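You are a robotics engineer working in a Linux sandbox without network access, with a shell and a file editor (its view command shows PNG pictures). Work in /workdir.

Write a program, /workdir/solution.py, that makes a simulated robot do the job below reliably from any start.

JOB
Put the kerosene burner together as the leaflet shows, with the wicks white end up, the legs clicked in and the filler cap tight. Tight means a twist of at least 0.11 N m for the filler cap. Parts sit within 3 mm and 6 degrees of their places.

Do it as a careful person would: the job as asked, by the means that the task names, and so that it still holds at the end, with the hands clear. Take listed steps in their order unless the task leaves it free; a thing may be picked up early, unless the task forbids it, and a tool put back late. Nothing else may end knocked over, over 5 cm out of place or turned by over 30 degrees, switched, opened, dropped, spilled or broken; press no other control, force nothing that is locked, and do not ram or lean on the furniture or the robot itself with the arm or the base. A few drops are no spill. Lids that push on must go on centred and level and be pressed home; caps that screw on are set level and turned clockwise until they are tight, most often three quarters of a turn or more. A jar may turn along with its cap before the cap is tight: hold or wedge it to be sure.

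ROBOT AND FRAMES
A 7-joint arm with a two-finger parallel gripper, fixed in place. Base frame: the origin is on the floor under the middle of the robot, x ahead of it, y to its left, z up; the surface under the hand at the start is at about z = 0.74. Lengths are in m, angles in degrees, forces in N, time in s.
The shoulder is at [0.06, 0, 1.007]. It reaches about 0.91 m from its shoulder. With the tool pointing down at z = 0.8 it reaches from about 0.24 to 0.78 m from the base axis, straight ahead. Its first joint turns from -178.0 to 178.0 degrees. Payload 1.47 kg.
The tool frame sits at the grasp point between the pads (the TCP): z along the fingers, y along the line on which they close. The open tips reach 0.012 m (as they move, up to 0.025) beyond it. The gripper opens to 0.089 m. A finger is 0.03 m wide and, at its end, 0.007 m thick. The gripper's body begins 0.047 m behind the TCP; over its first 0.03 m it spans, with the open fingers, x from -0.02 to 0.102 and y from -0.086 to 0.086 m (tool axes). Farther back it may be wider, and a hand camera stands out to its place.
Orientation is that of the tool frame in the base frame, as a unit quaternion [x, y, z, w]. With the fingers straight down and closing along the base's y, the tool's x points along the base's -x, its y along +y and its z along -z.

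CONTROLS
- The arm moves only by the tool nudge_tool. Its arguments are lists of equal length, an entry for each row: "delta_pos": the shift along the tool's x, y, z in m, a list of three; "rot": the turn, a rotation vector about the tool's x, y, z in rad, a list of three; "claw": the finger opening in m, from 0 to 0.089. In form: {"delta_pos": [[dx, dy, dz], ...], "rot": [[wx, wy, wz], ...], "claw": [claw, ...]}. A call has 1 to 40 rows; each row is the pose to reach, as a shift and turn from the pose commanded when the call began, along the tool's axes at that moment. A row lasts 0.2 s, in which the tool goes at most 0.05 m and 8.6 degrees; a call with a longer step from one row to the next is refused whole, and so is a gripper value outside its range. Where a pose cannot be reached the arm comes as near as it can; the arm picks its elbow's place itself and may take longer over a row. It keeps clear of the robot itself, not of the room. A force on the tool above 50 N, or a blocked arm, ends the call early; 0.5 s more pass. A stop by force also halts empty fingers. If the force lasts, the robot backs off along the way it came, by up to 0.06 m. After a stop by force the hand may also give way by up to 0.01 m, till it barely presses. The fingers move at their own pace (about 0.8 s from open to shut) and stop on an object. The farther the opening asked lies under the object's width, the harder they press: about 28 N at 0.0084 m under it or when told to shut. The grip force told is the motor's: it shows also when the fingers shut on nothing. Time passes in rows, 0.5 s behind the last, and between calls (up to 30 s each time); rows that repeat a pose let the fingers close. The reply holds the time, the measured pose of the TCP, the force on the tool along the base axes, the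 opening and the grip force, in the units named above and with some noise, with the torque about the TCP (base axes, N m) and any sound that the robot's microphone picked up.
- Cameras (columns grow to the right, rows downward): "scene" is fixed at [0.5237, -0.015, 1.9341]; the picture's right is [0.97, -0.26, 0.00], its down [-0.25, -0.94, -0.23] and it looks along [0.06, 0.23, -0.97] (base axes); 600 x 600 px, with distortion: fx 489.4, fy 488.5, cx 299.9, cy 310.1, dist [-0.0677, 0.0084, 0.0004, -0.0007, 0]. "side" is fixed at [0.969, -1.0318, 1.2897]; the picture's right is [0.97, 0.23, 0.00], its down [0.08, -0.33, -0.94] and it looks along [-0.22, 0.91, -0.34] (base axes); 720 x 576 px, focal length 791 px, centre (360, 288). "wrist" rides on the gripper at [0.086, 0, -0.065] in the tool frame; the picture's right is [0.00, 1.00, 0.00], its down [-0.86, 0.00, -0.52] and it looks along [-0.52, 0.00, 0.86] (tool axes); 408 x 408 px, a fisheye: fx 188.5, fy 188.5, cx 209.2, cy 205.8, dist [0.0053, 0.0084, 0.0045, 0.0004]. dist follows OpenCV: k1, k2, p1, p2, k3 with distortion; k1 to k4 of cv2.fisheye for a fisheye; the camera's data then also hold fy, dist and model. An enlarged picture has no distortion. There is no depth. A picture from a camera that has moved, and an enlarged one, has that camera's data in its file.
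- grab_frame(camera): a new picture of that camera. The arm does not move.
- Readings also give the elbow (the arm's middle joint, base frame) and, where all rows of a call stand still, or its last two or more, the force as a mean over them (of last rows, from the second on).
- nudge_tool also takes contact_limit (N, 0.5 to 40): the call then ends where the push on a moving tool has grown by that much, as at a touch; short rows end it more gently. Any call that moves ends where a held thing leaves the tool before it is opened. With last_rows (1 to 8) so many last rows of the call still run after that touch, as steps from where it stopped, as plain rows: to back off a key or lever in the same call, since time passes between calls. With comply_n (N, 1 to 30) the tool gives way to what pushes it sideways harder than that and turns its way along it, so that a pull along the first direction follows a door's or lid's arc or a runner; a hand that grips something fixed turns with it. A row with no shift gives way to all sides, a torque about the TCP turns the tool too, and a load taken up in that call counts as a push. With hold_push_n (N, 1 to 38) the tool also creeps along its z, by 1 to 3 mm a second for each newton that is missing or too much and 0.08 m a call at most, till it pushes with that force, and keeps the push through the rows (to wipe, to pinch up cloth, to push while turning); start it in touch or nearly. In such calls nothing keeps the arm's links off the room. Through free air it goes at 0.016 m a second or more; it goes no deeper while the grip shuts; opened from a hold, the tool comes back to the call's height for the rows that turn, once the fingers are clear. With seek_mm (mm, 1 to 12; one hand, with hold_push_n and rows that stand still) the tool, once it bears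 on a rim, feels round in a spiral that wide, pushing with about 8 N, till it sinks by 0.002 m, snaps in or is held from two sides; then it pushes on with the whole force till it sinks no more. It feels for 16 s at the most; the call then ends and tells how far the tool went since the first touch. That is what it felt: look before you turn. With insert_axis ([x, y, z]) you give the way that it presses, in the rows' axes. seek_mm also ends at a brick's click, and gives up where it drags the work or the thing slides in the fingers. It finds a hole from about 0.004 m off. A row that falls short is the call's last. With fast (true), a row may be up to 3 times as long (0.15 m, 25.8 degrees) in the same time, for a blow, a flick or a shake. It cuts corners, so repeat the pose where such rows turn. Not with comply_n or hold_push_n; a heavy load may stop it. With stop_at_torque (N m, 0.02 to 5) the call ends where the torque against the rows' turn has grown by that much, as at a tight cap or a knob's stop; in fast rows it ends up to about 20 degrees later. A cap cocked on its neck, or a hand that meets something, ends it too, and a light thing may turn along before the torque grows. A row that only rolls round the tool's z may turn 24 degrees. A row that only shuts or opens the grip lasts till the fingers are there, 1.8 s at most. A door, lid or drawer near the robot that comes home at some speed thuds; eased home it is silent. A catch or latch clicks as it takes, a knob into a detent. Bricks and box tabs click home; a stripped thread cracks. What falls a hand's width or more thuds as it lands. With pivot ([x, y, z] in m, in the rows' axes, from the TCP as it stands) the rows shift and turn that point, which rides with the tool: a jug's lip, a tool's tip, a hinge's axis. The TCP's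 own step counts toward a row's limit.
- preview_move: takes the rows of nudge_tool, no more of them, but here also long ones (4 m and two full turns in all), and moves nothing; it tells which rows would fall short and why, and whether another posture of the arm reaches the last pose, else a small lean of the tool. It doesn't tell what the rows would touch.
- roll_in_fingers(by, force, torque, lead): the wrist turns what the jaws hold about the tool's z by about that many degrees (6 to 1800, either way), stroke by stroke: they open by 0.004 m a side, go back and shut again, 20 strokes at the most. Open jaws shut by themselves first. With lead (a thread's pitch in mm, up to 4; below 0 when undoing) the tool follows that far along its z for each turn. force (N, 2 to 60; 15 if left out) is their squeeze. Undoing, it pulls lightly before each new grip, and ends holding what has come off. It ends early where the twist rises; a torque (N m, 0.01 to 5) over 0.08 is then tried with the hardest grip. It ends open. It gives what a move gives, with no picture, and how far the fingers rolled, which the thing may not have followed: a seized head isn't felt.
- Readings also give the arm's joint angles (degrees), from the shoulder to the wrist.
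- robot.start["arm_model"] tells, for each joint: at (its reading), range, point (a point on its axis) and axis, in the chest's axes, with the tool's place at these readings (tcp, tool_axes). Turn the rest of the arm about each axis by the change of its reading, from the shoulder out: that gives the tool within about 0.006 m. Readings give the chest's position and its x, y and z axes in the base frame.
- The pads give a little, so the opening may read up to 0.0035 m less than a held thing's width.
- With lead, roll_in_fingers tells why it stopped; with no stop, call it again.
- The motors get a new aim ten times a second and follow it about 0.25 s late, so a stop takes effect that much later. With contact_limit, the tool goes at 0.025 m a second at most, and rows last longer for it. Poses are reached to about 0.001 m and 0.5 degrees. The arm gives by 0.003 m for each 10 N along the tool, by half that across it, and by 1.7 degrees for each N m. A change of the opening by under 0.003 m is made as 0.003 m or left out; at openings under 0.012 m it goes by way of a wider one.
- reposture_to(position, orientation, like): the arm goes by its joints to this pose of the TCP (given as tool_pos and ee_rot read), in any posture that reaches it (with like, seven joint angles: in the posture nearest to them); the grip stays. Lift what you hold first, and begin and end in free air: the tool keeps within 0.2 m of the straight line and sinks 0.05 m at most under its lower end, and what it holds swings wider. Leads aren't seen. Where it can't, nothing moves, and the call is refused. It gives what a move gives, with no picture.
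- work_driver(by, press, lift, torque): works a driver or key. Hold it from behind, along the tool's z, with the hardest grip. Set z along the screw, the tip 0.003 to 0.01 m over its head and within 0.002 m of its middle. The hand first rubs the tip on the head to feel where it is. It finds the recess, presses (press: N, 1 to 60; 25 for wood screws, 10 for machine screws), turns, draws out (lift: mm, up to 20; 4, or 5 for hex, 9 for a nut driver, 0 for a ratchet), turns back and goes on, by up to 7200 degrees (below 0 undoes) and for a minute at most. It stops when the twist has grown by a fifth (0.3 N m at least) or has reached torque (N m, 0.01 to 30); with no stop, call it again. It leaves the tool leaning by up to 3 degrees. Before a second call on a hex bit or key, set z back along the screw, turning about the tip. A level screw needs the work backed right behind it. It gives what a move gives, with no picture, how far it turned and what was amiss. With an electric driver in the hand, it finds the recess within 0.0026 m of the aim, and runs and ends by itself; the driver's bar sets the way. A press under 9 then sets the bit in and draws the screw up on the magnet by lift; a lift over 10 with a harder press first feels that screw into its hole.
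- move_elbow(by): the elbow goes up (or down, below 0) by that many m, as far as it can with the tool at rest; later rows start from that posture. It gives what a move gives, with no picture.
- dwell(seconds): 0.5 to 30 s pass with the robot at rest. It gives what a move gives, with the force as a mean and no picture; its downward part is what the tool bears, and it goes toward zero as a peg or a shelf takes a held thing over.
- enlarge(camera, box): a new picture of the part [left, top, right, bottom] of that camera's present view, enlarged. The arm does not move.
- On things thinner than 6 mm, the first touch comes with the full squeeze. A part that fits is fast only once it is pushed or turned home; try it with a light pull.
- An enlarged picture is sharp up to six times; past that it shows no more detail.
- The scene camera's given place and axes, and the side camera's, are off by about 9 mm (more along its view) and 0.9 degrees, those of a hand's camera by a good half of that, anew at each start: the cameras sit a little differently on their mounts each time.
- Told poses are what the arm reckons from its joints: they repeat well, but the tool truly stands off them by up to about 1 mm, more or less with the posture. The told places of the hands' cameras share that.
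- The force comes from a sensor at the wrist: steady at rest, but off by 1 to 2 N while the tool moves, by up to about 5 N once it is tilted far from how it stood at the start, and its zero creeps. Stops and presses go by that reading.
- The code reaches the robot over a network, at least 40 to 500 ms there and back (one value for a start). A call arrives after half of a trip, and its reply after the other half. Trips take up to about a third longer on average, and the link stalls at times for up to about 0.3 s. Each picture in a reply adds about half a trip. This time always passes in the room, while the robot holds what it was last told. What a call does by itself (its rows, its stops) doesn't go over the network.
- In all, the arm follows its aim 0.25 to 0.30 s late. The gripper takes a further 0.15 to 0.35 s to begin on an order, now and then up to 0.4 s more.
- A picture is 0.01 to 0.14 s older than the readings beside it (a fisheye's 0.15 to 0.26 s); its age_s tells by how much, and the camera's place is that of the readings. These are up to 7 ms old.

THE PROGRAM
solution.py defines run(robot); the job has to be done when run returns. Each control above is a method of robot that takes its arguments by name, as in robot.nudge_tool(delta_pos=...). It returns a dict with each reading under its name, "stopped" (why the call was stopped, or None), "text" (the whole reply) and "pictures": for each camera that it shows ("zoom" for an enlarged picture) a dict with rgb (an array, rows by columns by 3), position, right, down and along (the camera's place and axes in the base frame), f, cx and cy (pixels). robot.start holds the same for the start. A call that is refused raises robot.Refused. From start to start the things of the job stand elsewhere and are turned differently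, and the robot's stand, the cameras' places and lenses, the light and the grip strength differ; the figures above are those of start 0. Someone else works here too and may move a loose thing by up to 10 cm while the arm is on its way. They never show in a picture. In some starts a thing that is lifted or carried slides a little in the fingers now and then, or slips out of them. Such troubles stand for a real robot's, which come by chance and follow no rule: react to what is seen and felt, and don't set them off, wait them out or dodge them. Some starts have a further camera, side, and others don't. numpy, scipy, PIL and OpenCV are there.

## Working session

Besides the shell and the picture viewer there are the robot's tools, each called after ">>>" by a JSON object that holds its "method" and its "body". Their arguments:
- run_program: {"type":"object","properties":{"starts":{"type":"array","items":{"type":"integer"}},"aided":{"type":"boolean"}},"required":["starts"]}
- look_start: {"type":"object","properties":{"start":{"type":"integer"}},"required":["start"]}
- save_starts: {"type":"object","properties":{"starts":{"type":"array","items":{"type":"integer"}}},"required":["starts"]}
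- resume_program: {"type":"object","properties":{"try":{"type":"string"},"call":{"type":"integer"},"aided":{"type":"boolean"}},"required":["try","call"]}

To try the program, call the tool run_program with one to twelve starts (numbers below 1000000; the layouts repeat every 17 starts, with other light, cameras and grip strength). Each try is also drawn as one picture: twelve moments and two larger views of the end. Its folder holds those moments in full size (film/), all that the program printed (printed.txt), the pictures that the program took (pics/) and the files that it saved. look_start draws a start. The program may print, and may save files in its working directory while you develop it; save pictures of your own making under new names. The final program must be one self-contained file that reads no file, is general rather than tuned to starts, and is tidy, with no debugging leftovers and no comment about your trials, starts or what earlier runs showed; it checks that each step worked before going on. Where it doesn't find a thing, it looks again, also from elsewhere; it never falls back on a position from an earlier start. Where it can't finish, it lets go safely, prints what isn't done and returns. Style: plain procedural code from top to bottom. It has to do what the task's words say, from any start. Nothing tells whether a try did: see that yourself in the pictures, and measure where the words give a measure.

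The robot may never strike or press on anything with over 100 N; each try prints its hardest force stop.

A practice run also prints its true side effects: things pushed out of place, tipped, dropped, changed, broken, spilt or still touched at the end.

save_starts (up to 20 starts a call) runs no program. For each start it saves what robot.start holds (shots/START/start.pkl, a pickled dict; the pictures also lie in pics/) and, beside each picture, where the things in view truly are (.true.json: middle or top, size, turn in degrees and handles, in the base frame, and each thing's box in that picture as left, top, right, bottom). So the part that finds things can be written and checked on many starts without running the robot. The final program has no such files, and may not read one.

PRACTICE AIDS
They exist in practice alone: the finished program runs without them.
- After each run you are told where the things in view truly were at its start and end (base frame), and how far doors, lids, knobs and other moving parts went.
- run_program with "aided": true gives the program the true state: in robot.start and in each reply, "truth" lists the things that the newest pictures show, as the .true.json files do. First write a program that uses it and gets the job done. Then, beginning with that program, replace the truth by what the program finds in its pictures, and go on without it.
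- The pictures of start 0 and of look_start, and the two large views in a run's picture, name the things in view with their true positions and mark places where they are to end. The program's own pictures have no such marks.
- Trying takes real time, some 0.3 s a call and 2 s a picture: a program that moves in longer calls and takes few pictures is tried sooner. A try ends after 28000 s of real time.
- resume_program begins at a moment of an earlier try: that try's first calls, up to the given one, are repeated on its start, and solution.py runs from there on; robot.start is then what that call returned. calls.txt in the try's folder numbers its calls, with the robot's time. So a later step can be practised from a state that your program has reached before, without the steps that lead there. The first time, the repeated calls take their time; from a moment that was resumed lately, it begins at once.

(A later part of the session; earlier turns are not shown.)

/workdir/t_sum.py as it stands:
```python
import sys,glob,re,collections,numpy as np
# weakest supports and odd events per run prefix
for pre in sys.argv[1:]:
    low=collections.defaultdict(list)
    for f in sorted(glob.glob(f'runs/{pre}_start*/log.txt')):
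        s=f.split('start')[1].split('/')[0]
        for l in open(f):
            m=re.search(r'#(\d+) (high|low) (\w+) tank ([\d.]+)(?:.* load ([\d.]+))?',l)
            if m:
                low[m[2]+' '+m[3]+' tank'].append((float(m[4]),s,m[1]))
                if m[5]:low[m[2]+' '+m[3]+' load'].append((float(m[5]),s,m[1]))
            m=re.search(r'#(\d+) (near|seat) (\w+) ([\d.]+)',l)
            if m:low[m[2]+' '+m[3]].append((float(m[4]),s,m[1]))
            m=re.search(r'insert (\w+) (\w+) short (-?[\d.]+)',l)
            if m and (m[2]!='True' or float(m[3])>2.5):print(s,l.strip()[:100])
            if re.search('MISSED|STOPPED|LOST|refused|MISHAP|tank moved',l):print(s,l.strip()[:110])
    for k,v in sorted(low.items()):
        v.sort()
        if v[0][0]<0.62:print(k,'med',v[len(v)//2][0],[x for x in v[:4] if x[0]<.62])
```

>>> {"method": "run_program", "body": {"starts": [91,92,93,94,95,96,97,98,99,100,101,102], "aided": true}}

```text
start 91: the program ran to its end; ended at 798 s after 411 calls; force stops 0; side effects: none; picture: runs/020_start91/film.png
truly, at the start (base frame, m): kerosene tank middle [0.642, -0.172, 0.788], turned 83.0 degrees; wick tube middle [0.449, 0.092, 0.771], turned -90.0 degrees; wick tube middle [0.448, 0.05, 0.771], turned -90.0 degrees; wick tube middle [0.448, 0.008, 0.771], turned -90.0 degrees; wick tube middle [0.491, 0.092, 0.771], turned -90.0 degrees; wick tube middle [0.49, 0.05, 0.771], turned -90.0 degrees; wick tube middle [0.49, 0.008, 0.771], turned -90.0 degrees; inner flame tube middle [0.495, 0.259, 0.775], turned -135.0 degrees; outer flame tube middle [0.747, 0.056, 0.778], turned 180.0 degrees; burner jacket middle [0.631, 0.22, 0.788], turned 72.0 degrees; flame spreader middle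 [0.479, -0.654, 0.752], turned -16.0 degrees; pot ring middle [0.679, -0.489, 0.756], turned -93.0 degrees; burner leg middle [0.497, -0.352, 0.813], turned -92.0 degrees; burner leg middle [0.495, -0.402, 0.813], turned -92.0 degrees; burner leg middle [0.493, -0.452, 0.813], turned -92.0 degrees; filler cap middle [0.448, -0.54, 0.748], turned 89.0 degrees
truly, at the end (base frame, m): kerosene tank middle [0.643, -0.173, 0.788], turned 82.0 degrees; wick tube middle [0.608, -0.185, 0.833], turned 172.0 degrees; wick tube middle [0.611, -0.151, 0.833], turned -84.0 degrees; wick tube middle [0.644, -0.138, 0.833], turned -105.0 degrees; wick tube middle [0.671, -0.158, 0.833], turned -173.0 degrees; wick tube middle [0.666, -0.194, 0.833], turned -83.0 degrees; wick tube middle [0.634, -0.207, 0.833], turned -113.0 degrees; inner flame tube middle [0.638, -0.173, 0.865], turned -174.0 degrees; outer flame tube middle [0.639, -0.172, 0.862], turned 153.0 degrees; burner jacket middle [0.639, -0.173, 0.866], turned 42.0 degrees; flame spreader middle [0.639, -0.172, 0.905], turned 30.0 degrees; pot ring middle [0.639, -0.171, 0.941], turned -158.0 degrees; burner leg middle [0.676, -0.262, 0.869], turned -76.0 degrees; burner leg middle [0.698, -0.095, 0.869], turned -57.0 degrees; burner leg middle [0.543, -0.159, 0.869], turned -86.0 degrees; filler cap middle [0.733, -0.157, 0.814], turned 138.0 degrees
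Mishap: the flame spreader slipped out of the fingers.
The burner is put together.
fitted 15 time 798.2

start 92: the program ran to its end; ended at 772 s after 402 calls; force stops 0; side effects: none; picture: runs/020_start92/film.png
truly, at the start (base frame, m): kerosene tank middle [0.415, 0.405, 0.788], turned 130.0 degrees; wick tube middle [0.201, 0.58, 0.771], turned -65.0 degrees; wick tube middle [0.219, 0.542, 0.771], turned -65.0 degrees; wick tube middle [0.236, 0.504, 0.771], turned -65.0 degrees; wick tube middle [0.239, 0.598, 0.771], turned -65.0 degrees; wick tube middle [0.257, 0.56, 0.771], turned -65.0 degrees; wick tube middle [0.274, 0.522, 0.771], turned -65.0 degrees; inner flame tube middle [0.033, 0.518, 0.775], turned -25.0 degrees; outer flame tube middle [0.345, 0.64, 0.778], turned -33.0 degrees; burner jacket middle [0.087, 0.666, 0.788], turned 8.0 degrees; flame spreader middle [0.645, 0.037, 0.752], turned 64.0 degrees; pot ring middle [0.713, 0.237, 0.756], turned -41.0 degrees; burner leg middle [0.485, 0.192, 0.813], turned -47.0 degrees; burner leg middle [0.519, 0.156, 0.813], turned -47.0 degrees; burner leg middle [0.553, 0.119, 0.813], turned -47.0 degrees; filler cap middle [0.563, -0.009, 0.748], turned 32.0 degrees
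truly, at the end (base frame, m): kerosene tank middle [0.415, 0.406, 0.788], turned 129.0 degrees; wick tube middle [0.445, 0.409, 0.833], turned -78.0 degrees; wick tube middle [0.399, 0.371, 0.833], turned -25.0 degrees; wick tube middle [0.389, 0.429, 0.833], turned -80.0 degrees; wick tube middle [0.423, 0.436, 0.833], turned -158.0 degrees; wick tube middle [0.433, 0.376, 0.833], turned -118.0 degrees; wick tube middle [0.377, 0.397, 0.833], turned -83.0 degrees; inner flame tube middle [0.411, 0.403, 0.865], turned -58.0 degrees; outer flame tube middle [0.412, 0.403, 0.862], turned -39.0 degrees; burner jacket middle [0.411, 0.404, 0.866], turned -31.0 degrees; flame spreader middle [0.412, 0.403, 0.905], turned 107.0 degrees; pot ring middle [0.411, 0.402, 0.941], turned 9.0 degrees; burner leg middle [0.396, 0.499, 0.869], turned 0.0 degrees; burner leg middle [0.502, 0.369, 0.869], turned -15.0 degrees; burner leg middle [0.336, 0.342, 0.869], turned 14.0 degrees; filler cap middle [0.464, 0.482, 0.814], turned 82.0 degrees
The burner is put together.
fitted 15 time 771.7

start 93: the program ran to its end; ended at 769 s after 392 calls; force stops 0; side effects: none; picture: runs/020_start93/film.png
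truly, at the start (base frame, m): kerosene tank middle [0.526, 0.18, 0.788], turned -43.0 degrees; wick tube middle [0.302, 0.317, 0.771], turned -36.0 degrees; wick tube middle [0.336, 0.292, 0.771], turned -36.0 degrees; wick tube middle [0.37, 0.267, 0.771], turned -36.0 degrees; wick tube middle [0.327, 0.351, 0.771], turned -36.0 degrees; wick tube middle [0.361, 0.326, 0.771], turned -36.0 degrees; wick tube middle [0.395, 0.301, 0.771], turned -36.0 degrees; inner flame tube middle [0.266, 0.442, 0.775], turned -28.0 degrees; outer flame tube middle [0.587, 0.45, 0.778], turned 128.0 degrees; burner jacket middle [0.35, 0.616, 0.788], turned -164.0 degrees; flame spreader middle [0.782, -0.19, 0.752], turned 11.0 degrees; pot ring middle [0.832, 0.044, 0.756], turned 64.0 degrees; burner leg middle [0.574, -0.062, 0.813], turned -26.0 degrees; burner leg middle [0.619, -0.084, 0.813], turned -26.0 degrees; burner leg middle [0.664, -0.106, 0.813], turned -26.0 degrees; filler cap middle [0.429, 0.042, 0.748], turned -81.0 degrees
truly, at the end (base frame, m): kerosene tank middle [0.525, 0.179, 0.788], turned -44.0 degrees; wick tube middle [0.553, 0.158, 0.833], turned -133.0 degrees; wick tube middle [0.562, 0.191, 0.833], turned -29.0 degrees; wick tube middle [0.537, 0.215, 0.833], turned -103.0 degrees; wick tube middle [0.504, 0.206, 0.833], turned -68.0 degrees; wick tube middle [0.495, 0.173, 0.833], turned -27.0 degrees; wick tube middle [0.52, 0.148, 0.833], turned -96.0 degrees; inner flame tube middle [0.529, 0.182, 0.865], turned -65.0 degrees; outer flame tube middle [0.529, 0.183, 0.862], turned 101.0 degrees; burner jacket middle [0.528, 0.182, 0.866], turned 151.0 degrees; flame spreader middle [0.528, 0.182, 0.905], turned 50.0 degrees; pot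 ring middle [0.528, 0.182, 0.941], turned 76.0 degrees; burner leg middle [0.596, 0.252, 0.869], turned 3.0 degrees; burner leg middle [0.555, 0.089, 0.869], turned -3.0 degrees; burner leg middle [0.434, 0.206, 0.869], turned 7.0 degrees; filler cap middle [0.485, 0.098, 0.814], turned -50.0 degrees
The burner is put together.
fitted 15 time 768.6

start 94: the program ran to its end; ended at 764 s after 393 calls; force stops 0; side effects: none; picture: runs/020_start94/film.png
truly, at the start (base frame, m): kerosene tank middle [0.611, 0.111, 0.788], turned -40.0 degrees; wick tube middle [0.279, 0.243, 0.771], turned -60.0 degrees; wick tube middle [0.3, 0.207, 0.771], turned -60.0 degrees; wick tube middle [0.321, 0.17, 0.771], turned -60.0 degrees; wick tube middle [0.316, 0.264, 0.771], turned -60.0 degrees; wick tube middle [0.337, 0.228, 0.771], turned -60.0 degrees; wick tube middle [0.357, 0.191, 0.771], turned -60.0 degrees; inner flame tube middle [0.36, 0.514, 0.775], turned -58.0 degrees; outer flame tube middle [0.441, 0.289, 0.778], turned 122.0 degrees; burner jacket middle [0.523, 0.439, 0.788], turned 38.0 degrees; flame spreader middle [0.848, -0.274, 0.752], turned 68.0 degrees; pot ring middle [0.845, -0.025, 0.756], turned -46.0 degrees; burner leg middle [0.63, -0.132, 0.813], turned -31.0 degrees; burner leg middle [0.673, -0.157, 0.813], turned -31.0 degrees; burner leg middle [0.716, -0.183, 0.813], turned -31.0 degrees; filler cap middle [0.574, -0.091, 0.748], turned 62.0 degrees
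truly, at the end (base frame, m): kerosene tank middle [0.611, 0.111, 0.788], turned -40.0 degrees; wick tube middle [0.619, 0.148, 0.833], turned -131.0 degrees; wick tube middle [0.646, 0.126, 0.833], turned -26.0 degrees; wick tube middle [0.639, 0.092, 0.833], turned -130.0 degrees; wick tube middle [0.607, 0.08, 0.833], turned -116.0 degrees; wick tube middle [0.581, 0.102, 0.833], turned -71.0 degrees; wick tube middle [0.587, 0.137, 0.833], turned -79.0 degrees; inner flame tube middle [0.614, 0.114, 0.865], turned -102.0 degrees; outer flame tube middle [0.613, 0.114, 0.862], turned 98.0 degrees; burner jacket middle [0.613, 0.114, 0.866], turned 6.0 degrees; flame spreader middle [0.614, 0.114, 0.905], turned 97.0 degrees; pot ring middle [0.614, 0.114, 0.941], turned -40.0 degrees; burner leg middle [0.676, 0.188, 0.869], turned 1.0 degrees; burner leg middle [0.647, 0.023, 0.869], turned -6.0 degrees; burner leg middle [0.518, 0.131, 0.869], turned 7.0 degrees; filler cap middle [0.576, 0.027, 0.814], turned 112.0 degrees
The burner is put together.
fitted 15 time 763.8

start 95: the program ran to its end; ended at 860 s after 407 calls; force stops 0; side effects: none; picture: runs/020_start95/film.png
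truly, at the start (base frame, m): kerosene tank middle [0.634, -0.304, 0.788], turned -168.0 degrees; wick tube middle [0.502, 0.133, 0.771], turned -106.0 degrees; wick tube middle [0.49, 0.093, 0.771], turned -106.0 degrees; wick tube middle [0.479, 0.052, 0.771], turned -106.0 degrees; wick tube middle [0.542, 0.122, 0.771], turned -106.0 degrees; wick tube middle [0.531, 0.081, 0.771], turned -106.0 degrees; wick tube middle [0.519, 0.041, 0.771], turned -106.0 degrees; inner flame tube middle [0.458, 0.208, 0.775], turned -177.0 degrees; outer flame tube middle [0.688, -0.085, 0.778], turned -97.0 degrees; burner jacket middle [0.692, 0.197, 0.788], turned -152.0 degrees; flame spreader middle [0.425, -0.666, 0.752], turned -53.0 degrees; pot ring middle [0.598, -0.632, 0.756], turned 179.0 degrees; burner leg middle [0.412, -0.427, 0.813], turned -93.0 degrees; burner leg middle [0.409, -0.477, 0.813], turned -93.0 degrees; burner leg middle [0.406, -0.527, 0.813], turned -93.0 degrees; filler cap middle [0.454, -0.149, 0.748], turned -69.0 degrees
truly, at the end (base frame, m): kerosene tank middle [0.635, -0.303, 0.788], turned -169.0 degrees; wick tube middle [0.67, -0.3, 0.833], turned 160.0 degrees; wick tube middle [0.625, -0.339, 0.833], turned -169.0 degrees; wick tube middle [0.602, -0.314, 0.833], turned -123.0 degrees; wick tube middle [0.614, -0.281, 0.833], turned -78.0 degrees; wick tube middle [0.647, -0.274, 0.833], turned -169.0 degrees; wick tube middle [0.659, -0.333, 0.833], turned -147.0 degrees; inner flame tube middle [0.636, -0.307, 0.865], turned 124.0 degrees; outer flame tube middle [0.637, -0.307, 0.862], turned -113.0 degrees; burner jacket middle [0.636, -0.306, 0.866], turned -169.0 degrees; flame spreader middle [0.637, -0.307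, 0.905], turned -22.0 degrees; pot ring middle [0.636, -0.306, 0.941], turned -169.0 degrees; burner leg middle [0.655, -0.402, 0.869], turned -79.0 degrees; burner leg middle [0.709, -0.243, 0.869], turned -60.0 degrees; burner leg middle [0.544, -0.276, 0.869], turned -94.0 degrees; filler cap middle [0.591, -0.223, 0.814], turned -96.0 degrees
The burner is put together.
fitted 15 time 860.2

start 96: the program ran to its end; ended at 858 s after 408 calls; force stops 0; side effects: none; picture: runs/020_start96/film.png
truly, at the start (base frame, m): kerosene tank middle [0.568, 0.146, 0.788], turned 44.0 degrees; wick tube middle [0.243, 0.248, 0.771], turned -41.0 degrees; wick tube middle [0.275, 0.22, 0.771], turned -41.0 degrees; wick tube middle [0.307, 0.193, 0.771], turned -41.0 degrees; wick tube middle [0.27, 0.28, 0.771], turned -41.0 degrees; wick tube middle [0.302, 0.252, 0.771], turned -41.0 degrees; wick tube middle [0.334, 0.225, 0.771], turned -41.0 degrees; inner flame tube middle [0.333, 0.47, 0.775], turned 136.0 degrees; outer flame tube middle [0.47, 0.351, 0.778], turned 67.0 degrees; burner jacket middle [0.508, 0.546, 0.788], turned 149.0 degrees; flame spreader middle [0.754, -0.264, 0.752], turned 151.0 degrees; pot ring middle [0.857, 0.009, 0.756], turned -27.0 degrees; burner leg middle [0.61, -0.067, 0.813], turned -46.0 degrees; burner leg middle [0.645, -0.103, 0.813], turned -46.0 degrees; burner leg middle [0.68, -0.139, 0.813], turned -46.0 degrees; filler cap middle [0.524, -0.073, 0.748], turned 128.0 degrees
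truly, at the end (base frame, m): kerosene tank middle [0.567, 0.146, 0.788], turned 43.0 degrees; wick tube middle [0.556, 0.182, 0.833], turned -95.0 degrees; wick tube middle [0.588, 0.173, 0.833], turned -13.0 degrees; wick tube middle [0.531, 0.159, 0.833], turned -50.0 degrees; wick tube middle [0.572, 0.114, 0.833], turned -95.0 degrees; wick tube middle [0.538, 0.126, 0.833], turned 33.0 degrees; wick tube middle [0.597, 0.139, 0.833], turned -5.0 degrees; inner flame tube middle [0.564, 0.149, 0.865], turned 90.0 degrees; outer flame tube middle [0.564, 0.148, 0.862], turned 45.0 degrees; burner jacket middle [0.564, 0.149, 0.866], turned 86.0 degrees; flame spreader middle [0.564, 0.149, 0.905], turned 180.0 degrees; pot ring middle [0.564, 0.149, 0.941], turned -77.0 degrees; burner leg middle [0.659, 0.171, 0.869], turned -26.0 degrees; burner leg middle [0.498, 0.22, 0.869], turned 1.0 degrees; burner leg middle [0.536, 0.056, 0.869], turned -14.0 degrees; filler cap middle [0.646, 0.102, 0.814], turned 137.0 degrees
The burner is put together.
fitted 15 time 858.0

start 97: the program ran to its end; ended at 918 s after 412 calls; force stops 0; side effects: none; picture: runs/020_start97/film.png
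truly, at the start (base frame, m): kerosene tank middle [0.647, 0.131, 0.788], turned -35.0 degrees; wick tube middle [0.316, 0.267, 0.771], turned -43.0 degrees; wick tube middle [0.347, 0.238, 0.771], turned -43.0 degrees; wick tube middle [0.377, 0.21, 0.771], turned -43.0 degrees; wick tube middle [0.345, 0.298, 0.771], turned -43.0 degrees; wick tube middle [0.375, 0.269, 0.771], turned -43.0 degrees; wick tube middle [0.406, 0.24, 0.771], turned -43.0 degrees; inner flame tube middle [0.357, 0.399, 0.775], turned 89.0 degrees; outer flame tube middle [0.526, 0.334, 0.778], turned 177.0 degrees; burner jacket middle [0.426, 0.52, 0.788], turned 117.0 degrees; flame spreader middle [0.848, -0.278, 0.752], turned 68.0 degrees; pot ring middle [0.881, -0.066, 0.756], turned -133.0 degrees; burner leg middle [0.673, -0.141, 0.813], turned -52.0 degrees; burner leg middle [0.704, -0.18, 0.813], turned -52.0 degrees; burner leg middle [0.735, -0.219, 0.813], turned -52.0 degrees; filler cap middle [0.567, -0.05, 0.748], turned 69.0 degrees
truly, at the end (base frame, m): kerosene tank middle [0.648, 0.132, 0.788], turned -35.0 degrees; wick tube middle [0.678, 0.116, 0.833], turned -123.0 degrees; wick tube middle [0.682, 0.15, 0.833], turned 12.0 degrees; wick tube middle [0.653, 0.171, 0.833], turned -94.0 degrees; wick tube middle [0.621, 0.156, 0.833], turned -124.0 degrees; wick tube middle [0.618, 0.121, 0.833], turned -19.0 degrees; wick tube middle [0.647, 0.102, 0.833], turned -85.0 degrees; inner flame tube middle [0.65, 0.135, 0.865], turned 45.0 degrees; outer flame tube middle [0.65, 0.136, 0.862], turned 155.0 degrees; burner jacket middle [0.649, 0.135, 0.866], turned 73.0 degrees; flame spreader middle [0.649, 0.135, 0.905], turned 45.0 degrees; pot ring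 middle [0.65, 0.136, 0.941], turned -36.0 degrees; burner leg middle [0.706, 0.215, 0.869], turned -23.0 degrees; burner leg middle [0.69, 0.047, 0.869], turned -45.0 degrees; burner leg middle [0.553, 0.145, 0.869], turned -27.0 degrees; filler cap middle [0.62, 0.046, 0.814], turned 132.0 degrees
Mishap: the burner jacket slipped out of the fingers.
The burner is put together.
fitted 15 time 917.5

start 98: the program ran to its end; ended at 806 s after 406 calls; force stops 0; side effects: none; picture: runs/020_start98/film.png
truly, at the start (base frame, m): kerosene tank middle [0.629, 0.262, 0.788], turned -60.0 degrees; wick tube middle [0.32, 0.351, 0.771], turned -44.0 degrees; wick tube middle [0.35, 0.322, 0.771], turned -44.0 degrees; wick tube middle [0.38, 0.292, 0.771], turned -44.0 degrees; wick tube middle [0.349, 0.381, 0.771], turned -44.0 degrees; wick tube middle [0.379, 0.352, 0.771], turned -44.0 degrees; wick tube middle [0.409, 0.323, 0.771], turned -44.0 degrees; inner flame tube middle [0.347, 0.547, 0.775], turned 100.0 degrees; outer flame tube middle [0.479, 0.461, 0.778], turned -130.0 degrees; burner jacket middle [0.433, 0.676, 0.788], turned -1.0 degrees; flame spreader middle [0.849, -0.192, 0.752], turned 8.0 degrees; pot ring middle [0.894, 0.048, 0.756], turned -147.0 degrees; burner leg middle [0.66, 0.015, 0.813], turned -40.0 degrees; burner leg middle [0.698, -0.017, 0.813], turned -40.0 degrees; burner leg middle [0.736, -0.049, 0.813], turned -40.0 degrees; filler cap middle [0.472, 0.143, 0.748], turned 103.0 degrees
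truly, at the end (base frame, m): kerosene tank middle [0.63, 0.263, 0.788], turned -60.0 degrees; wick tube middle [0.651, 0.294, 0.833], turned -146.0 degrees; wick tube middle [0.651, 0.235, 0.833], turned -105.0 degrees; wick tube middle [0.668, 0.265, 0.833], turned -43.0 degrees; wick tube middle [0.617, 0.235, 0.833], turned -129.0 degrees; wick tube middle [0.616, 0.295, 0.833], turned -125.0 degrees; wick tube middle [0.599, 0.265, 0.833], turned -43.0 degrees; inner flame tube middle [0.634, 0.265, 0.865], turned 62.0 degrees; outer flame tube middle [0.634, 0.266, 0.862], turned -148.0 degrees; burner jacket middle [0.633, 0.265, 0.866], turned -22.0 degrees; flame spreader middle [0.634, 0.266, 0.905], turned 40.0 degrees; pot ring middle [0.634, 0.265, 0.941], turned -59.0 degrees; burner leg middle [0.718, 0.314, 0.869], turned -20.0 degrees; burner leg middle [0.634, 0.168, 0.869], turned -32.0 degrees; burner leg middle [0.55, 0.313, 0.869], turned -15.0 degrees; filler cap middle [0.569, 0.195, 0.814], turned 131.0 degrees
The burner is put together.
fitted 15 time 805.8

start 99: the program ran to its end; ended at 813 s after 406 calls; force stops 0; side effects: none; picture: runs/020_start99/film.png
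truly, at the start (base frame, m): kerosene tank middle [0.667, 0.152, 0.788], turned -42.0 degrees; wick tube middle [0.354, 0.298, 0.771], turned -43.0 degrees; wick tube middle [0.385, 0.269, 0.771], turned -43.0 degrees; wick tube middle [0.415, 0.24, 0.771], turned -43.0 degrees; wick tube middle [0.383, 0.328, 0.771], turned -43.0 degrees; wick tube middle [0.414, 0.299, 0.771], turned -43.0 degrees; wick tube middle [0.444, 0.27, 0.771], turned -43.0 degrees; inner flame tube middle [0.24, 0.337, 0.775], turned 74.0 degrees; outer flame tube middle [0.722, 0.4, 0.778], turned 178.0 degrees; burner jacket middle [0.494, 0.556, 0.788], turned -6.0 degrees; flame spreader middle [0.875, -0.263, 0.752], turned -98.0 degrees; pot ring middle [0.926, -0.028, 0.756], turned -40.0 degrees; burner leg middle [0.692, -0.092, 0.813], turned -37.0 degrees; burner leg middle [0.732, -0.122, 0.813], turned -37.0 degrees; burner leg middle [0.772, -0.152, 0.813], turned -37.0 degrees; filler cap middle [0.529, 0.026, 0.748], turned -140.0 degrees
truly, at the end (base frame, m): kerosene tank middle [0.669, 0.153, 0.788], turned -42.0 degrees; wick tube middle [0.697, 0.133, 0.833], turned -171.0 degrees; wick tube middle [0.705, 0.167, 0.833], turned 7.0 degrees; wick tube middle [0.678, 0.19, 0.833], turned -106.0 degrees; wick tube middle [0.645, 0.179, 0.833], turned -70.0 degrees; wick tube middle [0.638, 0.145, 0.833], turned -25.0 degrees; wick tube middle [0.664, 0.123, 0.833], turned -87.0 degrees; inner flame tube middle [0.672, 0.156, 0.865], turned 13.0 degrees; outer flame tube middle [0.672, 0.156, 0.862], turned 140.0 degrees; burner jacket middle [0.672, 0.156, 0.866], turned -54.0 degrees; flame spreader middle [0.672, 0.156, 0.905], turned -98.0 degrees; pot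 ring middle [0.671, 0.156, 0.941], turned -42.0 degrees; burner leg middle [0.737, 0.228, 0.869], turned -8.0 degrees; burner leg middle [0.701, 0.064, 0.869], turned -11.0 degrees; burner leg middle [0.577, 0.177, 0.869], turned -6.0 degrees; filler cap middle [0.631, 0.07, 0.814], turned -78.0 degrees
The burner is put together.
fitted 15 time 812.8

start 100: the program ran to its end; ended at 877 s after 406 calls; force stops 0; side effects: none; picture: runs/020_start100/film.png
truly, at the start (base frame, m): kerosene tank middle [0.667, 0.144, 0.788], turned 132.0 degrees; wick tube middle [0.291, 0.209, 0.771], turned -39.0 degrees; wick tube middle [0.324, 0.183, 0.771], turned -39.0 degrees; wick tube middle [0.356, 0.157, 0.771], turned -39.0 degrees; wick tube middle [0.317, 0.242, 0.771], turned -39.0 degrees; wick tube middle [0.35, 0.216, 0.771], turned -39.0 degrees; wick tube middle [0.383, 0.19, 0.771], turned -39.0 degrees; inner flame tube middle [0.389, 0.377, 0.775], turned -156.0 degrees; outer flame tube middle [0.459, 0.263, 0.778], turned -79.0 degrees; burner jacket middle [0.577, 0.489, 0.788], turned 0.0 degrees; flame spreader middle [0.82, -0.322, 0.752], turned -118.0 degrees; pot ring middle [0.872, -0.052, 0.756], turned -34.0 degrees; burner leg middle [0.643, -0.12, 0.813], turned -49.0 degrees; burner leg middle [0.676, -0.158, 0.813], turned -49.0 degrees; burner leg middle [0.709, -0.195, 0.813], turned -49.0 degrees; filler cap middle [0.508, 0.066, 0.748], turned -177.0 degrees
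truly, at the end (base frame, m): kerosene tank middle [0.667, 0.145, 0.788], turned 132.0 degrees; wick tube middle [0.64, 0.168, 0.833], turned -101.0 degrees; wick tube middle [0.63, 0.136, 0.833], turned 6.0 degrees; wick tube middle [0.652, 0.11, 0.833], turned -101.0 degrees; wick tube middle [0.686, 0.117, 0.833], turned -39.0 degrees; wick tube middle [0.697, 0.15, 0.833], turned 8.0 degrees; wick tube middle [0.674, 0.176, 0.833], turned -88.0 degrees; inner flame tube middle [0.664, 0.142, 0.865], turned 165.0 degrees; outer flame tube middle [0.664, 0.143, 0.862], turned -97.0 degrees; burner jacket middle [0.664, 0.143, 0.866], turned -51.0 degrees; flame spreader middle [0.664, 0.143, 0.905], turned -86.0 degrees; pot ring middle [0.663, 0.142, 0.941], turned -108.0 degrees; burner leg middle [0.756, 0.113, 0.869], turned -24.0 degrees; burner leg middle [0.643, 0.237, 0.869], turned -26.0 degrees; burner leg middle [0.592, 0.078, 0.869], turned -15.0 degrees; filler cap middle [0.712, 0.224, 0.814], turned -142.0 degrees
The burner is put together.
fitted 15 time 876.9

start 101: the program ran to its end; ended at 961 s after 393 calls; force stops 0; side effects: none; picture: runs/020_start101/film.png
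truly, at the start (base frame, m): kerosene tank middle [0.622, 0.096, 0.788], turned -46.0 degrees; wick tube middle [0.352, 0.221, 0.771], turned -54.0 degrees; wick tube middle [0.377, 0.187, 0.771], turned -54.0 degrees; wick tube middle [0.402, 0.153, 0.771], turned -54.0 degrees; wick tube middle [0.386, 0.246, 0.771], turned -54.0 degrees; wick tube middle [0.411, 0.212, 0.771], turned -54.0 degrees; wick tube middle [0.436, 0.178, 0.771], turned -54.0 degrees; inner flame tube middle [0.223, 0.332, 0.775], turned 144.0 degrees; outer flame tube middle [0.468, 0.317, 0.778], turned -113.0 degrees; burner jacket middle [0.515, 0.553, 0.788], turned 65.0 degrees; flame spreader middle [0.856, -0.268, 0.752], turned 64.0 degrees; pot ring middle [0.907, -0.062, 0.756], turned 44.0 degrees; burner leg middle [0.649, -0.125, 0.813], turned -39.0 degrees; burner leg middle [0.688, -0.157, 0.813], turned -39.0 degrees; burner leg middle [0.726, -0.189, 0.813], turned -39.0 degrees; filler cap middle [0.558, -0.101, 0.748], turned 153.0 degrees
truly, at the end (base frame, m): kerosene tank middle [0.622, 0.095, 0.788], turned -47.0 degrees; wick tube middle [0.648, 0.072, 0.833], turned -154.0 degrees; wick tube middle [0.658, 0.107, 0.833], turned -35.0 degrees; wick tube middle [0.634, 0.13, 0.833], turned -108.0 degrees; wick tube middle [0.601, 0.123, 0.833], turned -78.0 degrees; wick tube middle [0.59, 0.09, 0.833], turned -33.0 degrees; wick tube middle [0.615, 0.064, 0.833], turned -92.0 degrees; inner flame tube middle [0.624, 0.098, 0.865], turned 97.0 degrees; outer flame tube middle [0.624, 0.098, 0.862], turned -139.0 degrees; burner jacket middle [0.625, 0.098, 0.866], turned 63.0 degrees; flame spreader middle [0.624, 0.098, 0.905], turned 97.0 degrees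; pot ring middle [0.625, 0.098, 0.941], turned 74.0 degrees; burner leg middle [0.695, 0.164, 0.869], turned -14.0 degrees; burner leg middle [0.647, 0.003, 0.869], turned -2.0 degrees; burner leg middle [0.532, 0.126, 0.869], turned -7.0 degrees; filler cap middle [0.577, 0.015, 0.814], turned -172.0 degrees
The burner is put together.
fitted 15 time 961.1

start 102: the program ran to its end; ended at 933 s after 393 calls; force stops 0; side effects: none; picture: runs/020_start102/film.png
truly, at the start (base frame, m): kerosene tank middle [0.631, 0.272, 0.788], turned -36.0 degrees; wick tube middle [0.396, 0.474, 0.771], turned -69.0 degrees; wick tube middle [0.412, 0.435, 0.771], turned -69.0 degrees; wick tube middle [0.427, 0.396, 0.771], turned -69.0 degrees; wick tube middle [0.435, 0.49, 0.771], turned -69.0 degrees; wick tube middle [0.451, 0.45, 0.771], turned -69.0 degrees; wick tube middle [0.466, 0.411, 0.771], turned -69.0 degrees; inner flame tube middle [0.266, 0.532, 0.775], turned -16.0 degrees; outer flame tube middle [0.57, 0.527, 0.778], turned -126.0 degrees; burner jacket middle [0.337, 0.655, 0.788], turned 169.0 degrees; flame spreader middle [0.848, -0.158, 0.752], turned 173.0 degrees; pot ring middle [0.884, 0.083, 0.756], turned -57.0 degrees; burner leg middle [0.666, 0.018, 0.813], turned -39.0 degrees; burner leg middle [0.705, -0.014, 0.813], turned -39.0 degrees; burner leg middle [0.744, -0.045, 0.813], turned -39.0 degrees; filler cap middle [0.555, 0.091, 0.748], turned -95.0 degrees
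truly, at the end (base frame, m): kerosene tank middle [0.632, 0.272, 0.788], turned -35.0 degrees; wick tube middle [0.606, 0.296, 0.833], turned -96.0 degrees; wick tube middle [0.666, 0.289, 0.833], turned -64.0 degrees; wick tube middle [0.663, 0.255, 0.833], turned -165.0 degrees; wick tube middle [0.631, 0.241, 0.833], turned -126.0 degrees; wick tube middle [0.604, 0.26, 0.833], turned -66.0 degrees; wick tube middle [0.638, 0.31, 0.833], turned -156.0 degrees; inner flame tube middle [0.634, 0.275, 0.865], turned -62.0 degrees; outer flame tube middle [0.635, 0.275, 0.862], turned -77.0 degrees; burner jacket middle [0.634, 0.274, 0.866], turned 137.0 degrees; flame spreader middle [0.635, 0.275, 0.905], turned -149.0 degrees; pot ring middle [0.635, 0.275, 0.941], turned -36.0 degrees; burner leg middle [0.691, 0.354, 0.869], turned -11.0 degrees; burner leg middle [0.675, 0.187, 0.869], turned -11.0 degrees; burner leg middle [0.538, 0.284, 0.869], turned 3.0 degrees; filler cap middle [0.604, 0.185, 0.814], turned -54.0 degrees
The burner is put together.
fitted 15 time 932.9
```

```bash
cd /workdir && python3 t_sum.py 020; grep -h "twists" runs/020_start*/log.txt; grep -A25 MISHAP runs/020_start91/log.txt | cut -c1-170
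```

```text
91 [542] STOPPED stopped in row 7: the held thing left the tool; the commanded pose is now the measured one
91 [542] MISHAP the flame spreader slipped out of the fingers
95 [735] insert leg True short 7.4 [-0.3, -0.5, -0.7] 0.0148
95 [782] insert leg True short 19.6 [-0.2, -1.0, 0.5] 0.0144
97 [666] STOPPED stopped in row 8: the held thing left the tool; the commanded pose is now the measured one
97 [666] MISHAP the burner jacket slipped out of the fingers
high ring tank med 0.81 [(0.58, '100', '80')]
near inner med 0.78 [(0.0, '92', '45')]
near jacket med 0.85 [(0.61, '96', '60')]
[206] twists [0.14 0.16 0.16 0.2  0.45]
[225] twists [0.18 0.2  0.2  0.2  0.36]
[222] twists [0.09 0.19 0.19 0.18 0.46]
[188] twists [0.17 0.18 0.19 0.22]
[192] twists [0.19 0.19 0.18 0.18 0.52]
[186] twists [0.19 0.19 0.18 0.66]
[189] twists [0.2  0.21 0.19 0.21 0.31]
[196] twists [0.17 0.18 0.19 0.17 0.21 0.43]
[204] twists [0.12 0.08 0.1  0.11 0.15 0.1  0.22]
[209] twists [0.18 0.14 0.14 0.12 0.44]
[190] twists [0.17 0.18 0.18 0.19 0.3 ]
[191] twists [0.17 0.18 0.18 0.19 0.28]
[542] MISHAP the flame spreader slipped out of the fingers
[542] #56 mishap
[547] #57 scene
[547] survey [('spreader', [0.505, -0.62]), ('ring', [0.679, -0.488]), ('jacket', [0.632, 0.223]), ('leg', [0.491, -0.45]), ('leg', [0.494, -0.401]), ('leg', [0.496, -0.3
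[566]   find spreader [0.91, 0.2, 0.16]
[566]   find ring [0.1, 0.12, 0.07]
[566]   find leg []
[566] #58 wide spreader
[570] #59 near spreader 0.81 [-0.013 -0.963 -0.017]
[575] gripped spreader 0.0137 27.80 lean 20
[586] #60 high spreader tank 0.93 [0.1 0.3] 0.0 load 0.85 [-0.1 -0.4 -0.7] [-0.1  0.   0. ]
[587] #61 high spreader tank 0.93 [-0.1 -0.3] -0.0 load 0.85 [-0.1 -0.4 -0.9] [-0.   0.1  0. ]
[592] insert spreader True short -1.1 [-0.9, -0.9, 0.8] 0.0137
[597] #62 seat spreader 0.86 [ 0.25  -0.2   -1.079] 0.18
[605]   find jacket [0.81, 0.23, 0.3]
[605] #63 wide jacket
[610] #64 near jacket 0.69 [ 0.184  1.052 -0.03 ]
[615] gripped jacket 0.0047 26.60 lean 0
[624] #65 high jacket tank 0.90 [-0.2  0.3] 0.1 load 0.85 [ 2.   0.2 -5.6] [-1.2  0.5  0.2]
[627] #66 low jacket tank 0.85 [ 0.2 -0.1] -0.1 load 0.78 [ 0.1  0.8 -4.7] [-2.   0.2 -1. ]
[632] insert jacket True short 0.7 [-0.4, 0.0, 0.3] 0.0043
[638] #67 seat jacket 0.75 [ 0.725 -0.406 -0.005] 0.64
[644]   find leg [0.81, 0.85, 0.83, 0.43, 0.53]
[644] #68 wide leg
[646] #69 near leg 0.93 [-0.347 -0.664 -0.086]
[653] gripped leg 0.0148 27.60 lean 10
```

View /workdir/runs/020_start91/film.png

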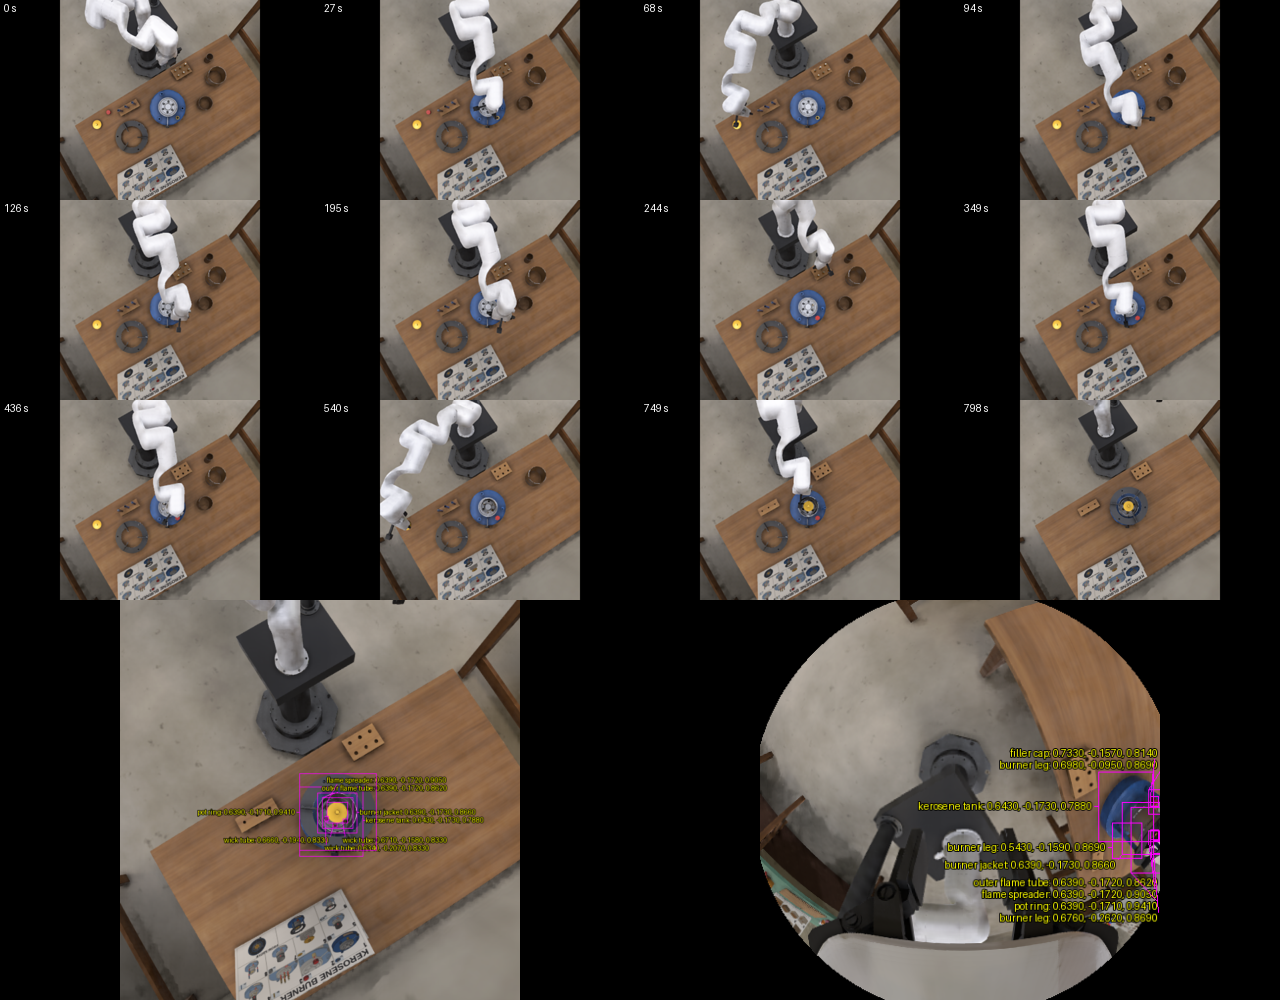

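```bash
cd /workdir && for s in 99 100 94; do echo == $s; grep -E "stroke|twists|seat cap|insert cap" runs/020_start$s/log.txt | cut -c1-190; done; grep -n "" runs/020_start99/calls.txt | sed -n 45,75p | cut -c1-200
```

```text
== 99
[81] insert cap True short -0.1 [0.0, 0.1, 0.5] 0.0317
[86] #12 seat cap 0.84 [0.154 0.641 0.32 ] 2.10
[104] stroke 0 False 90 0.01 [2.6, -1.5, 1.6] [0.01, 0.0, 0.02]
[115] stroke 1 False 90 0.03 [0.1, -3.1, 0.1] [0.0, 0.0, 0.03]
[127] stroke 2 False 90 0.01 [2.1, -2.2, 0.1] [0.02, 0.0, 0.01]
[139] stroke 3 False 90 0.01 [-0.1, -2.0, 0.2] [-0.02, 0.01, 0.01]
[150] stroke 4 False 90 0.01 [0.2, 0.0, 0.2] [0.05, 0.01, 0.01]
[162] stroke 5 False 90 0.01 [-0.5, -1.7, 2.6] [0.01, 0.0, 0.02]
[173] stroke 6 False 90 0.03 [0.0, -0.3, 0.1] [0.01, -0.01, 0.03]
[185] stroke 7 True 85 -0.17 [-0.9, -0.1, 0.0] [0.02, -0.01, -0.16]
[191] twists [0.17 0.18 0.18 0.19 0.28]
[196] #13 seat cap 0.84 [ 0.511  0.757 -0.946] 1.15
== 100
[87] insert cap True short -0.1 [1.7, -1.2, 0.7] 0.0303
[93] #12 seat cap 0.92 [0.204 0.149 1.223] 1.36
[110] stroke 0 False 90 -0.01 [1.6, -1.4, 0.2] [-0.04, -0.04, -0.02]
[122] stroke 1 False 90 -0.01 [0.7, -1.2, 0.1] [-0.06, -0.07, -0.01]
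[134] stroke 2 False 90 -0.02 [-0.2, -1.2, 0.3] [-0.08, -0.02, -0.03]
[147] stroke 3 False 90 -0.01 [0.0, -0.7, -0.1] [-0.07, -0.05, -0.02]
[159] stroke 4 False 90 -0.01 [-0.3, -1.1, -0.1] [-0.04, -0.05, -0.02]
[172] stroke 5 False 90 -0.01 [-0.1, -0.6, -0.2] [-0.08, -0.05, -0.03]
[184] stroke 6 False 90 -0.01 [-0.1, -0.3, -0.1] [0.1, 0.0, -0.03]
[199] stroke 7 True 90 -0.10 [-0.4, -0.1, -0.1] [-0.05, -0.04, -0.12]
[206] twists [0.14 0.16 0.16 0.2  0.45]
[211] #13 seat cap 0.75 [-0.779  0.302  0.183] 0.08
== 94
[81] insert cap True short -0.2 [0.4, -0.4, 0.6] 0.0313
[87] #12 seat cap 0.76 [-0.262  0.604  0.126] 1.48
[104] stroke 0 False 90 0.01 [0.0, 0.4, 0.3] [-0.02, 0.01, 0.0]
[115] stroke 1 False 90 0.01 [0.2, 0.1, 0.1] [0.03, 0.03, 0.0]
[126] stroke 2 False 90 0.02 [0.0, -0.1, -0.1] [-0.02, -0.01, 0.01]
[138] stroke 3 False 90 0.01 [0.1, -0.3, 0.0] [-0.02, 0.02, 0.0]
[149] stroke 4 False 90 0.00 [1.3, -0.9, 0.1] [-0.02, 0.03, 0.0]
[160] stroke 5 False 90 0.02 [2.7, -1.5, 0.0] [0.02, 0.07, 0.01]
[172] stroke 6 False 90 0.03 [-0.3, 0.2, 2.6] [-0.03, 0.03, 0.02]
[183] stroke 7 True 78 -0.13 [-0.1, 0.4, -0.1] [0.02, 0.0, -0.15]
[189] twists [0.2  0.21 0.19 0.21 0.31]
[193] #13 seat cap 0.85 [-0.691  0.836  0.299] 0.73
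45:45 90.0 s nudge_tool
46:46 94.4 s nudge_tool
47:47 96.7 s nudge_tool
48:48 98.3 s nudge_tool
49:49 103.5 s nudge_tool
50:50 105.0 s nudge_tool
51:51 108.2 s nudge_tool
52:52 109.9 s nudge_tool
53:53 115.1 s nudge_tool
54:54 116.6 s nudge_tool
55:55 119.8 s nudge_tool
56:56 121.4 s nudge_tool
57:57 126.9 s nudge_tool
58:58 128.3 s nudge_tool
59:59 131.5 s nudge_tool
60:60 133.4 s nudge_tool
61:61 138.6 s nudge_tool
62:62 140.1 s nudge_tool
63:63 143.3 s nudge_tool
64:64 145.0 s nudge_tool
65:65 150.4 s nudge_tool
66:66 151.8 s nudge_tool
67:67 155.1 s nudge_tool
68:68 156.8 s nudge_tool
69:69 162.0 s nudge_tool
70:70 163.4 s nudge_tool
71:71 166.7 s nudge_tool
72:72 168.2 s nudge_tool
73:73 173.4 s nudge_tool
74:74 174.9 s nudge_tool
75:75 178.1 s nudge_tool
```

```bash
cd /workdir && for s in 96 97; do echo == $s; grep -E "stroke|twists|seat cap|insert cap" runs/020_start$s/log.txt | cut -c1-190; done; grep -h twists runs/01[478]_start*/log.txt | cut -c1-100
```

```text
== 96
[86] insert cap True short 0.1 [0.0, -0.1, 0.5] 0.0314
[92] #12 seat cap 0.90 [ 0.033 -0.434  1.133] 1.28
[108] stroke 0 False 90 0.04 [-1.7, -0.2, 0.2] [-0.03, -0.09, 0.05]
[121] stroke 1 False 90 0.04 [-0.9, -0.3, -0.1] [0.03, -0.03, 0.06]
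[133] stroke 2 False 90 0.07 [-0.9, -0.2, -0.2] [0.01, -0.04, 0.07]
[146] stroke 3 False 90 0.05 [-0.9, 0.0, -0.3] [-0.04, -0.02, 0.04]
[159] stroke 4 False 90 0.04 [1.2, -2.7, 0.1] [-0.02, -0.02, 0.05]
[170] stroke 5 False 90 0.04 [0.5, 0.4, -0.1] [-0.02, -0.03, 0.05]
[183] stroke 6 False 90 0.06 [-0.9, -1.1, -0.1] [0.02, -0.04, 0.06]
[194] stroke 7 True 77 -0.08 [-0.1, 0.3, 0.0] [-0.05, 0.0, -0.06]
[204] twists [0.12 0.08 0.1  0.11 0.15 0.1  0.22]
[208] #13 seat cap 0.83 [-1.257 -0.571 -1.072] 0.81
== 97
[91] insert cap True short 0.2 [0.0, -0.2, 0.4] 0.0304
[98] #12 seat cap 0.90 [-0.107  0.482  0.51 ] 1.36
[116] stroke 0 False 90 0.00 [0.4, 0.0, -0.2] [-0.03, 0.06, 0.0]
[128] stroke 1 False 90 0.01 [1.0, -0.2, 0.5] [0.03, 0.02, 0.0]
[141] stroke 2 False 90 0.01 [0.3, 0.2, 2.4] [0.02, 0.06, 0.01]
[153] stroke 3 False 90 0.02 [0.5, 0.0, -0.1] [0.05, 0.06, 0.02]
[165] stroke 4 False 90 0.01 [0.3, -0.3, -0.1] [0.02, 0.05, 0.01]
[177] stroke 5 False 90 0.03 [0.0, -0.5, 2.4] [0.02, 0.06, 0.02]
[189] stroke 6 False 90 0.04 [0.3, -0.1, 2.4] [0.02, 0.08, 0.03]
[202] stroke 7 True 81 -0.14 [-0.4, 0.0, 0.0] [0.02, 0.03, -0.14]
[209] twists [0.18 0.14 0.14 0.12 0.44]
[214] #13 seat cap 0.79 [ 0.445  0.602 -0.134] 1.17
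[202] twists [0.13 0.11 0.17 0.19 0.31]
[230] twists [0.1  0.14 0.17 0.19 0.32]
[213] twists [0.16 0.18 0.17 0.16 0.47]
[201] twists [0.05 0.13 0.1  0.13 0.13 0.45]
[222] twists [0.12 0.15 0.18 0.12 0.47]
[215] twists [0.2  0.19 0.2  0.42]
[216] twists [0.16 0.18 0.18 0.18 0.37]
[229] twists [0.18 0.17 0.18 0.18 0.39]
[207] twists [0.17 0.19 0.18 0.18 0.42]
[224] twists [0.17 0.17 0.21 0.21 0.34]
[209] twists [0.08 0.11 0.13 0.19 0.53]
[220] twists [0.19 0.18 0.18 0.38]
[226] twists [ 0.18  0.17  0.19  0.19  0.18  0.13  0.09  0.1   0.03 -0.01]
[236] twists [0.19 0.2  0.2  0.2  0.34]
[213] twists [0.18 0.2  0.2  0.18 0.4 ]
[239] twists [0.18 0.18 0.19 0.18 0.5 ]
[211] twists [0.18 0.17 0.18 0.19 0.37]
[206] twists [0.17 0.19 0.08 0.17 0.18 0.19 0.34]
[230] twists [0.15 0.16 0.16 0.11 0.4 ]
[214] twists [0.17 0.16 0.18 0.19 0.4 ]
[203] twists [0.08 0.08 0.11 0.12 0.42]
[222] twists [0.18 0.17 0.2  0.2  0.42]
[203] twists [0.17 0.19 0.19 0.18 0.46]
[202] twists [0.17 0.19 0.17 0.18 0.23]
[199] twists [0.19 0.2  0.19 0.2  0.24]
[198] twists [0.18 0.19 0.18 0.2  0.47]
[211] twists [0.17 0.15 0.09 0.14 0.31]
[227] twists [0.14 0.02 0.06 0.14 0.18 0.17 0.14 0.41]
[199] twists [0.17 0.18 0.19 0.16 0.4 ]
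[200] twists [0.19 0.19 0.18 0.2  0.21 0.21 0.09 0.08 0.31]
[236] twists [0.17 0.17 0.18 0.13 0.17 0.1  0.06 0.05 0.27]
[192] twists [0.18 0.18 0.19 0.19 0.31]
[200] twists [0.16 0.18 0.2  0.19 0.46]
[205] twists [0.18 0.09 0.14 0.15 0.45]
```

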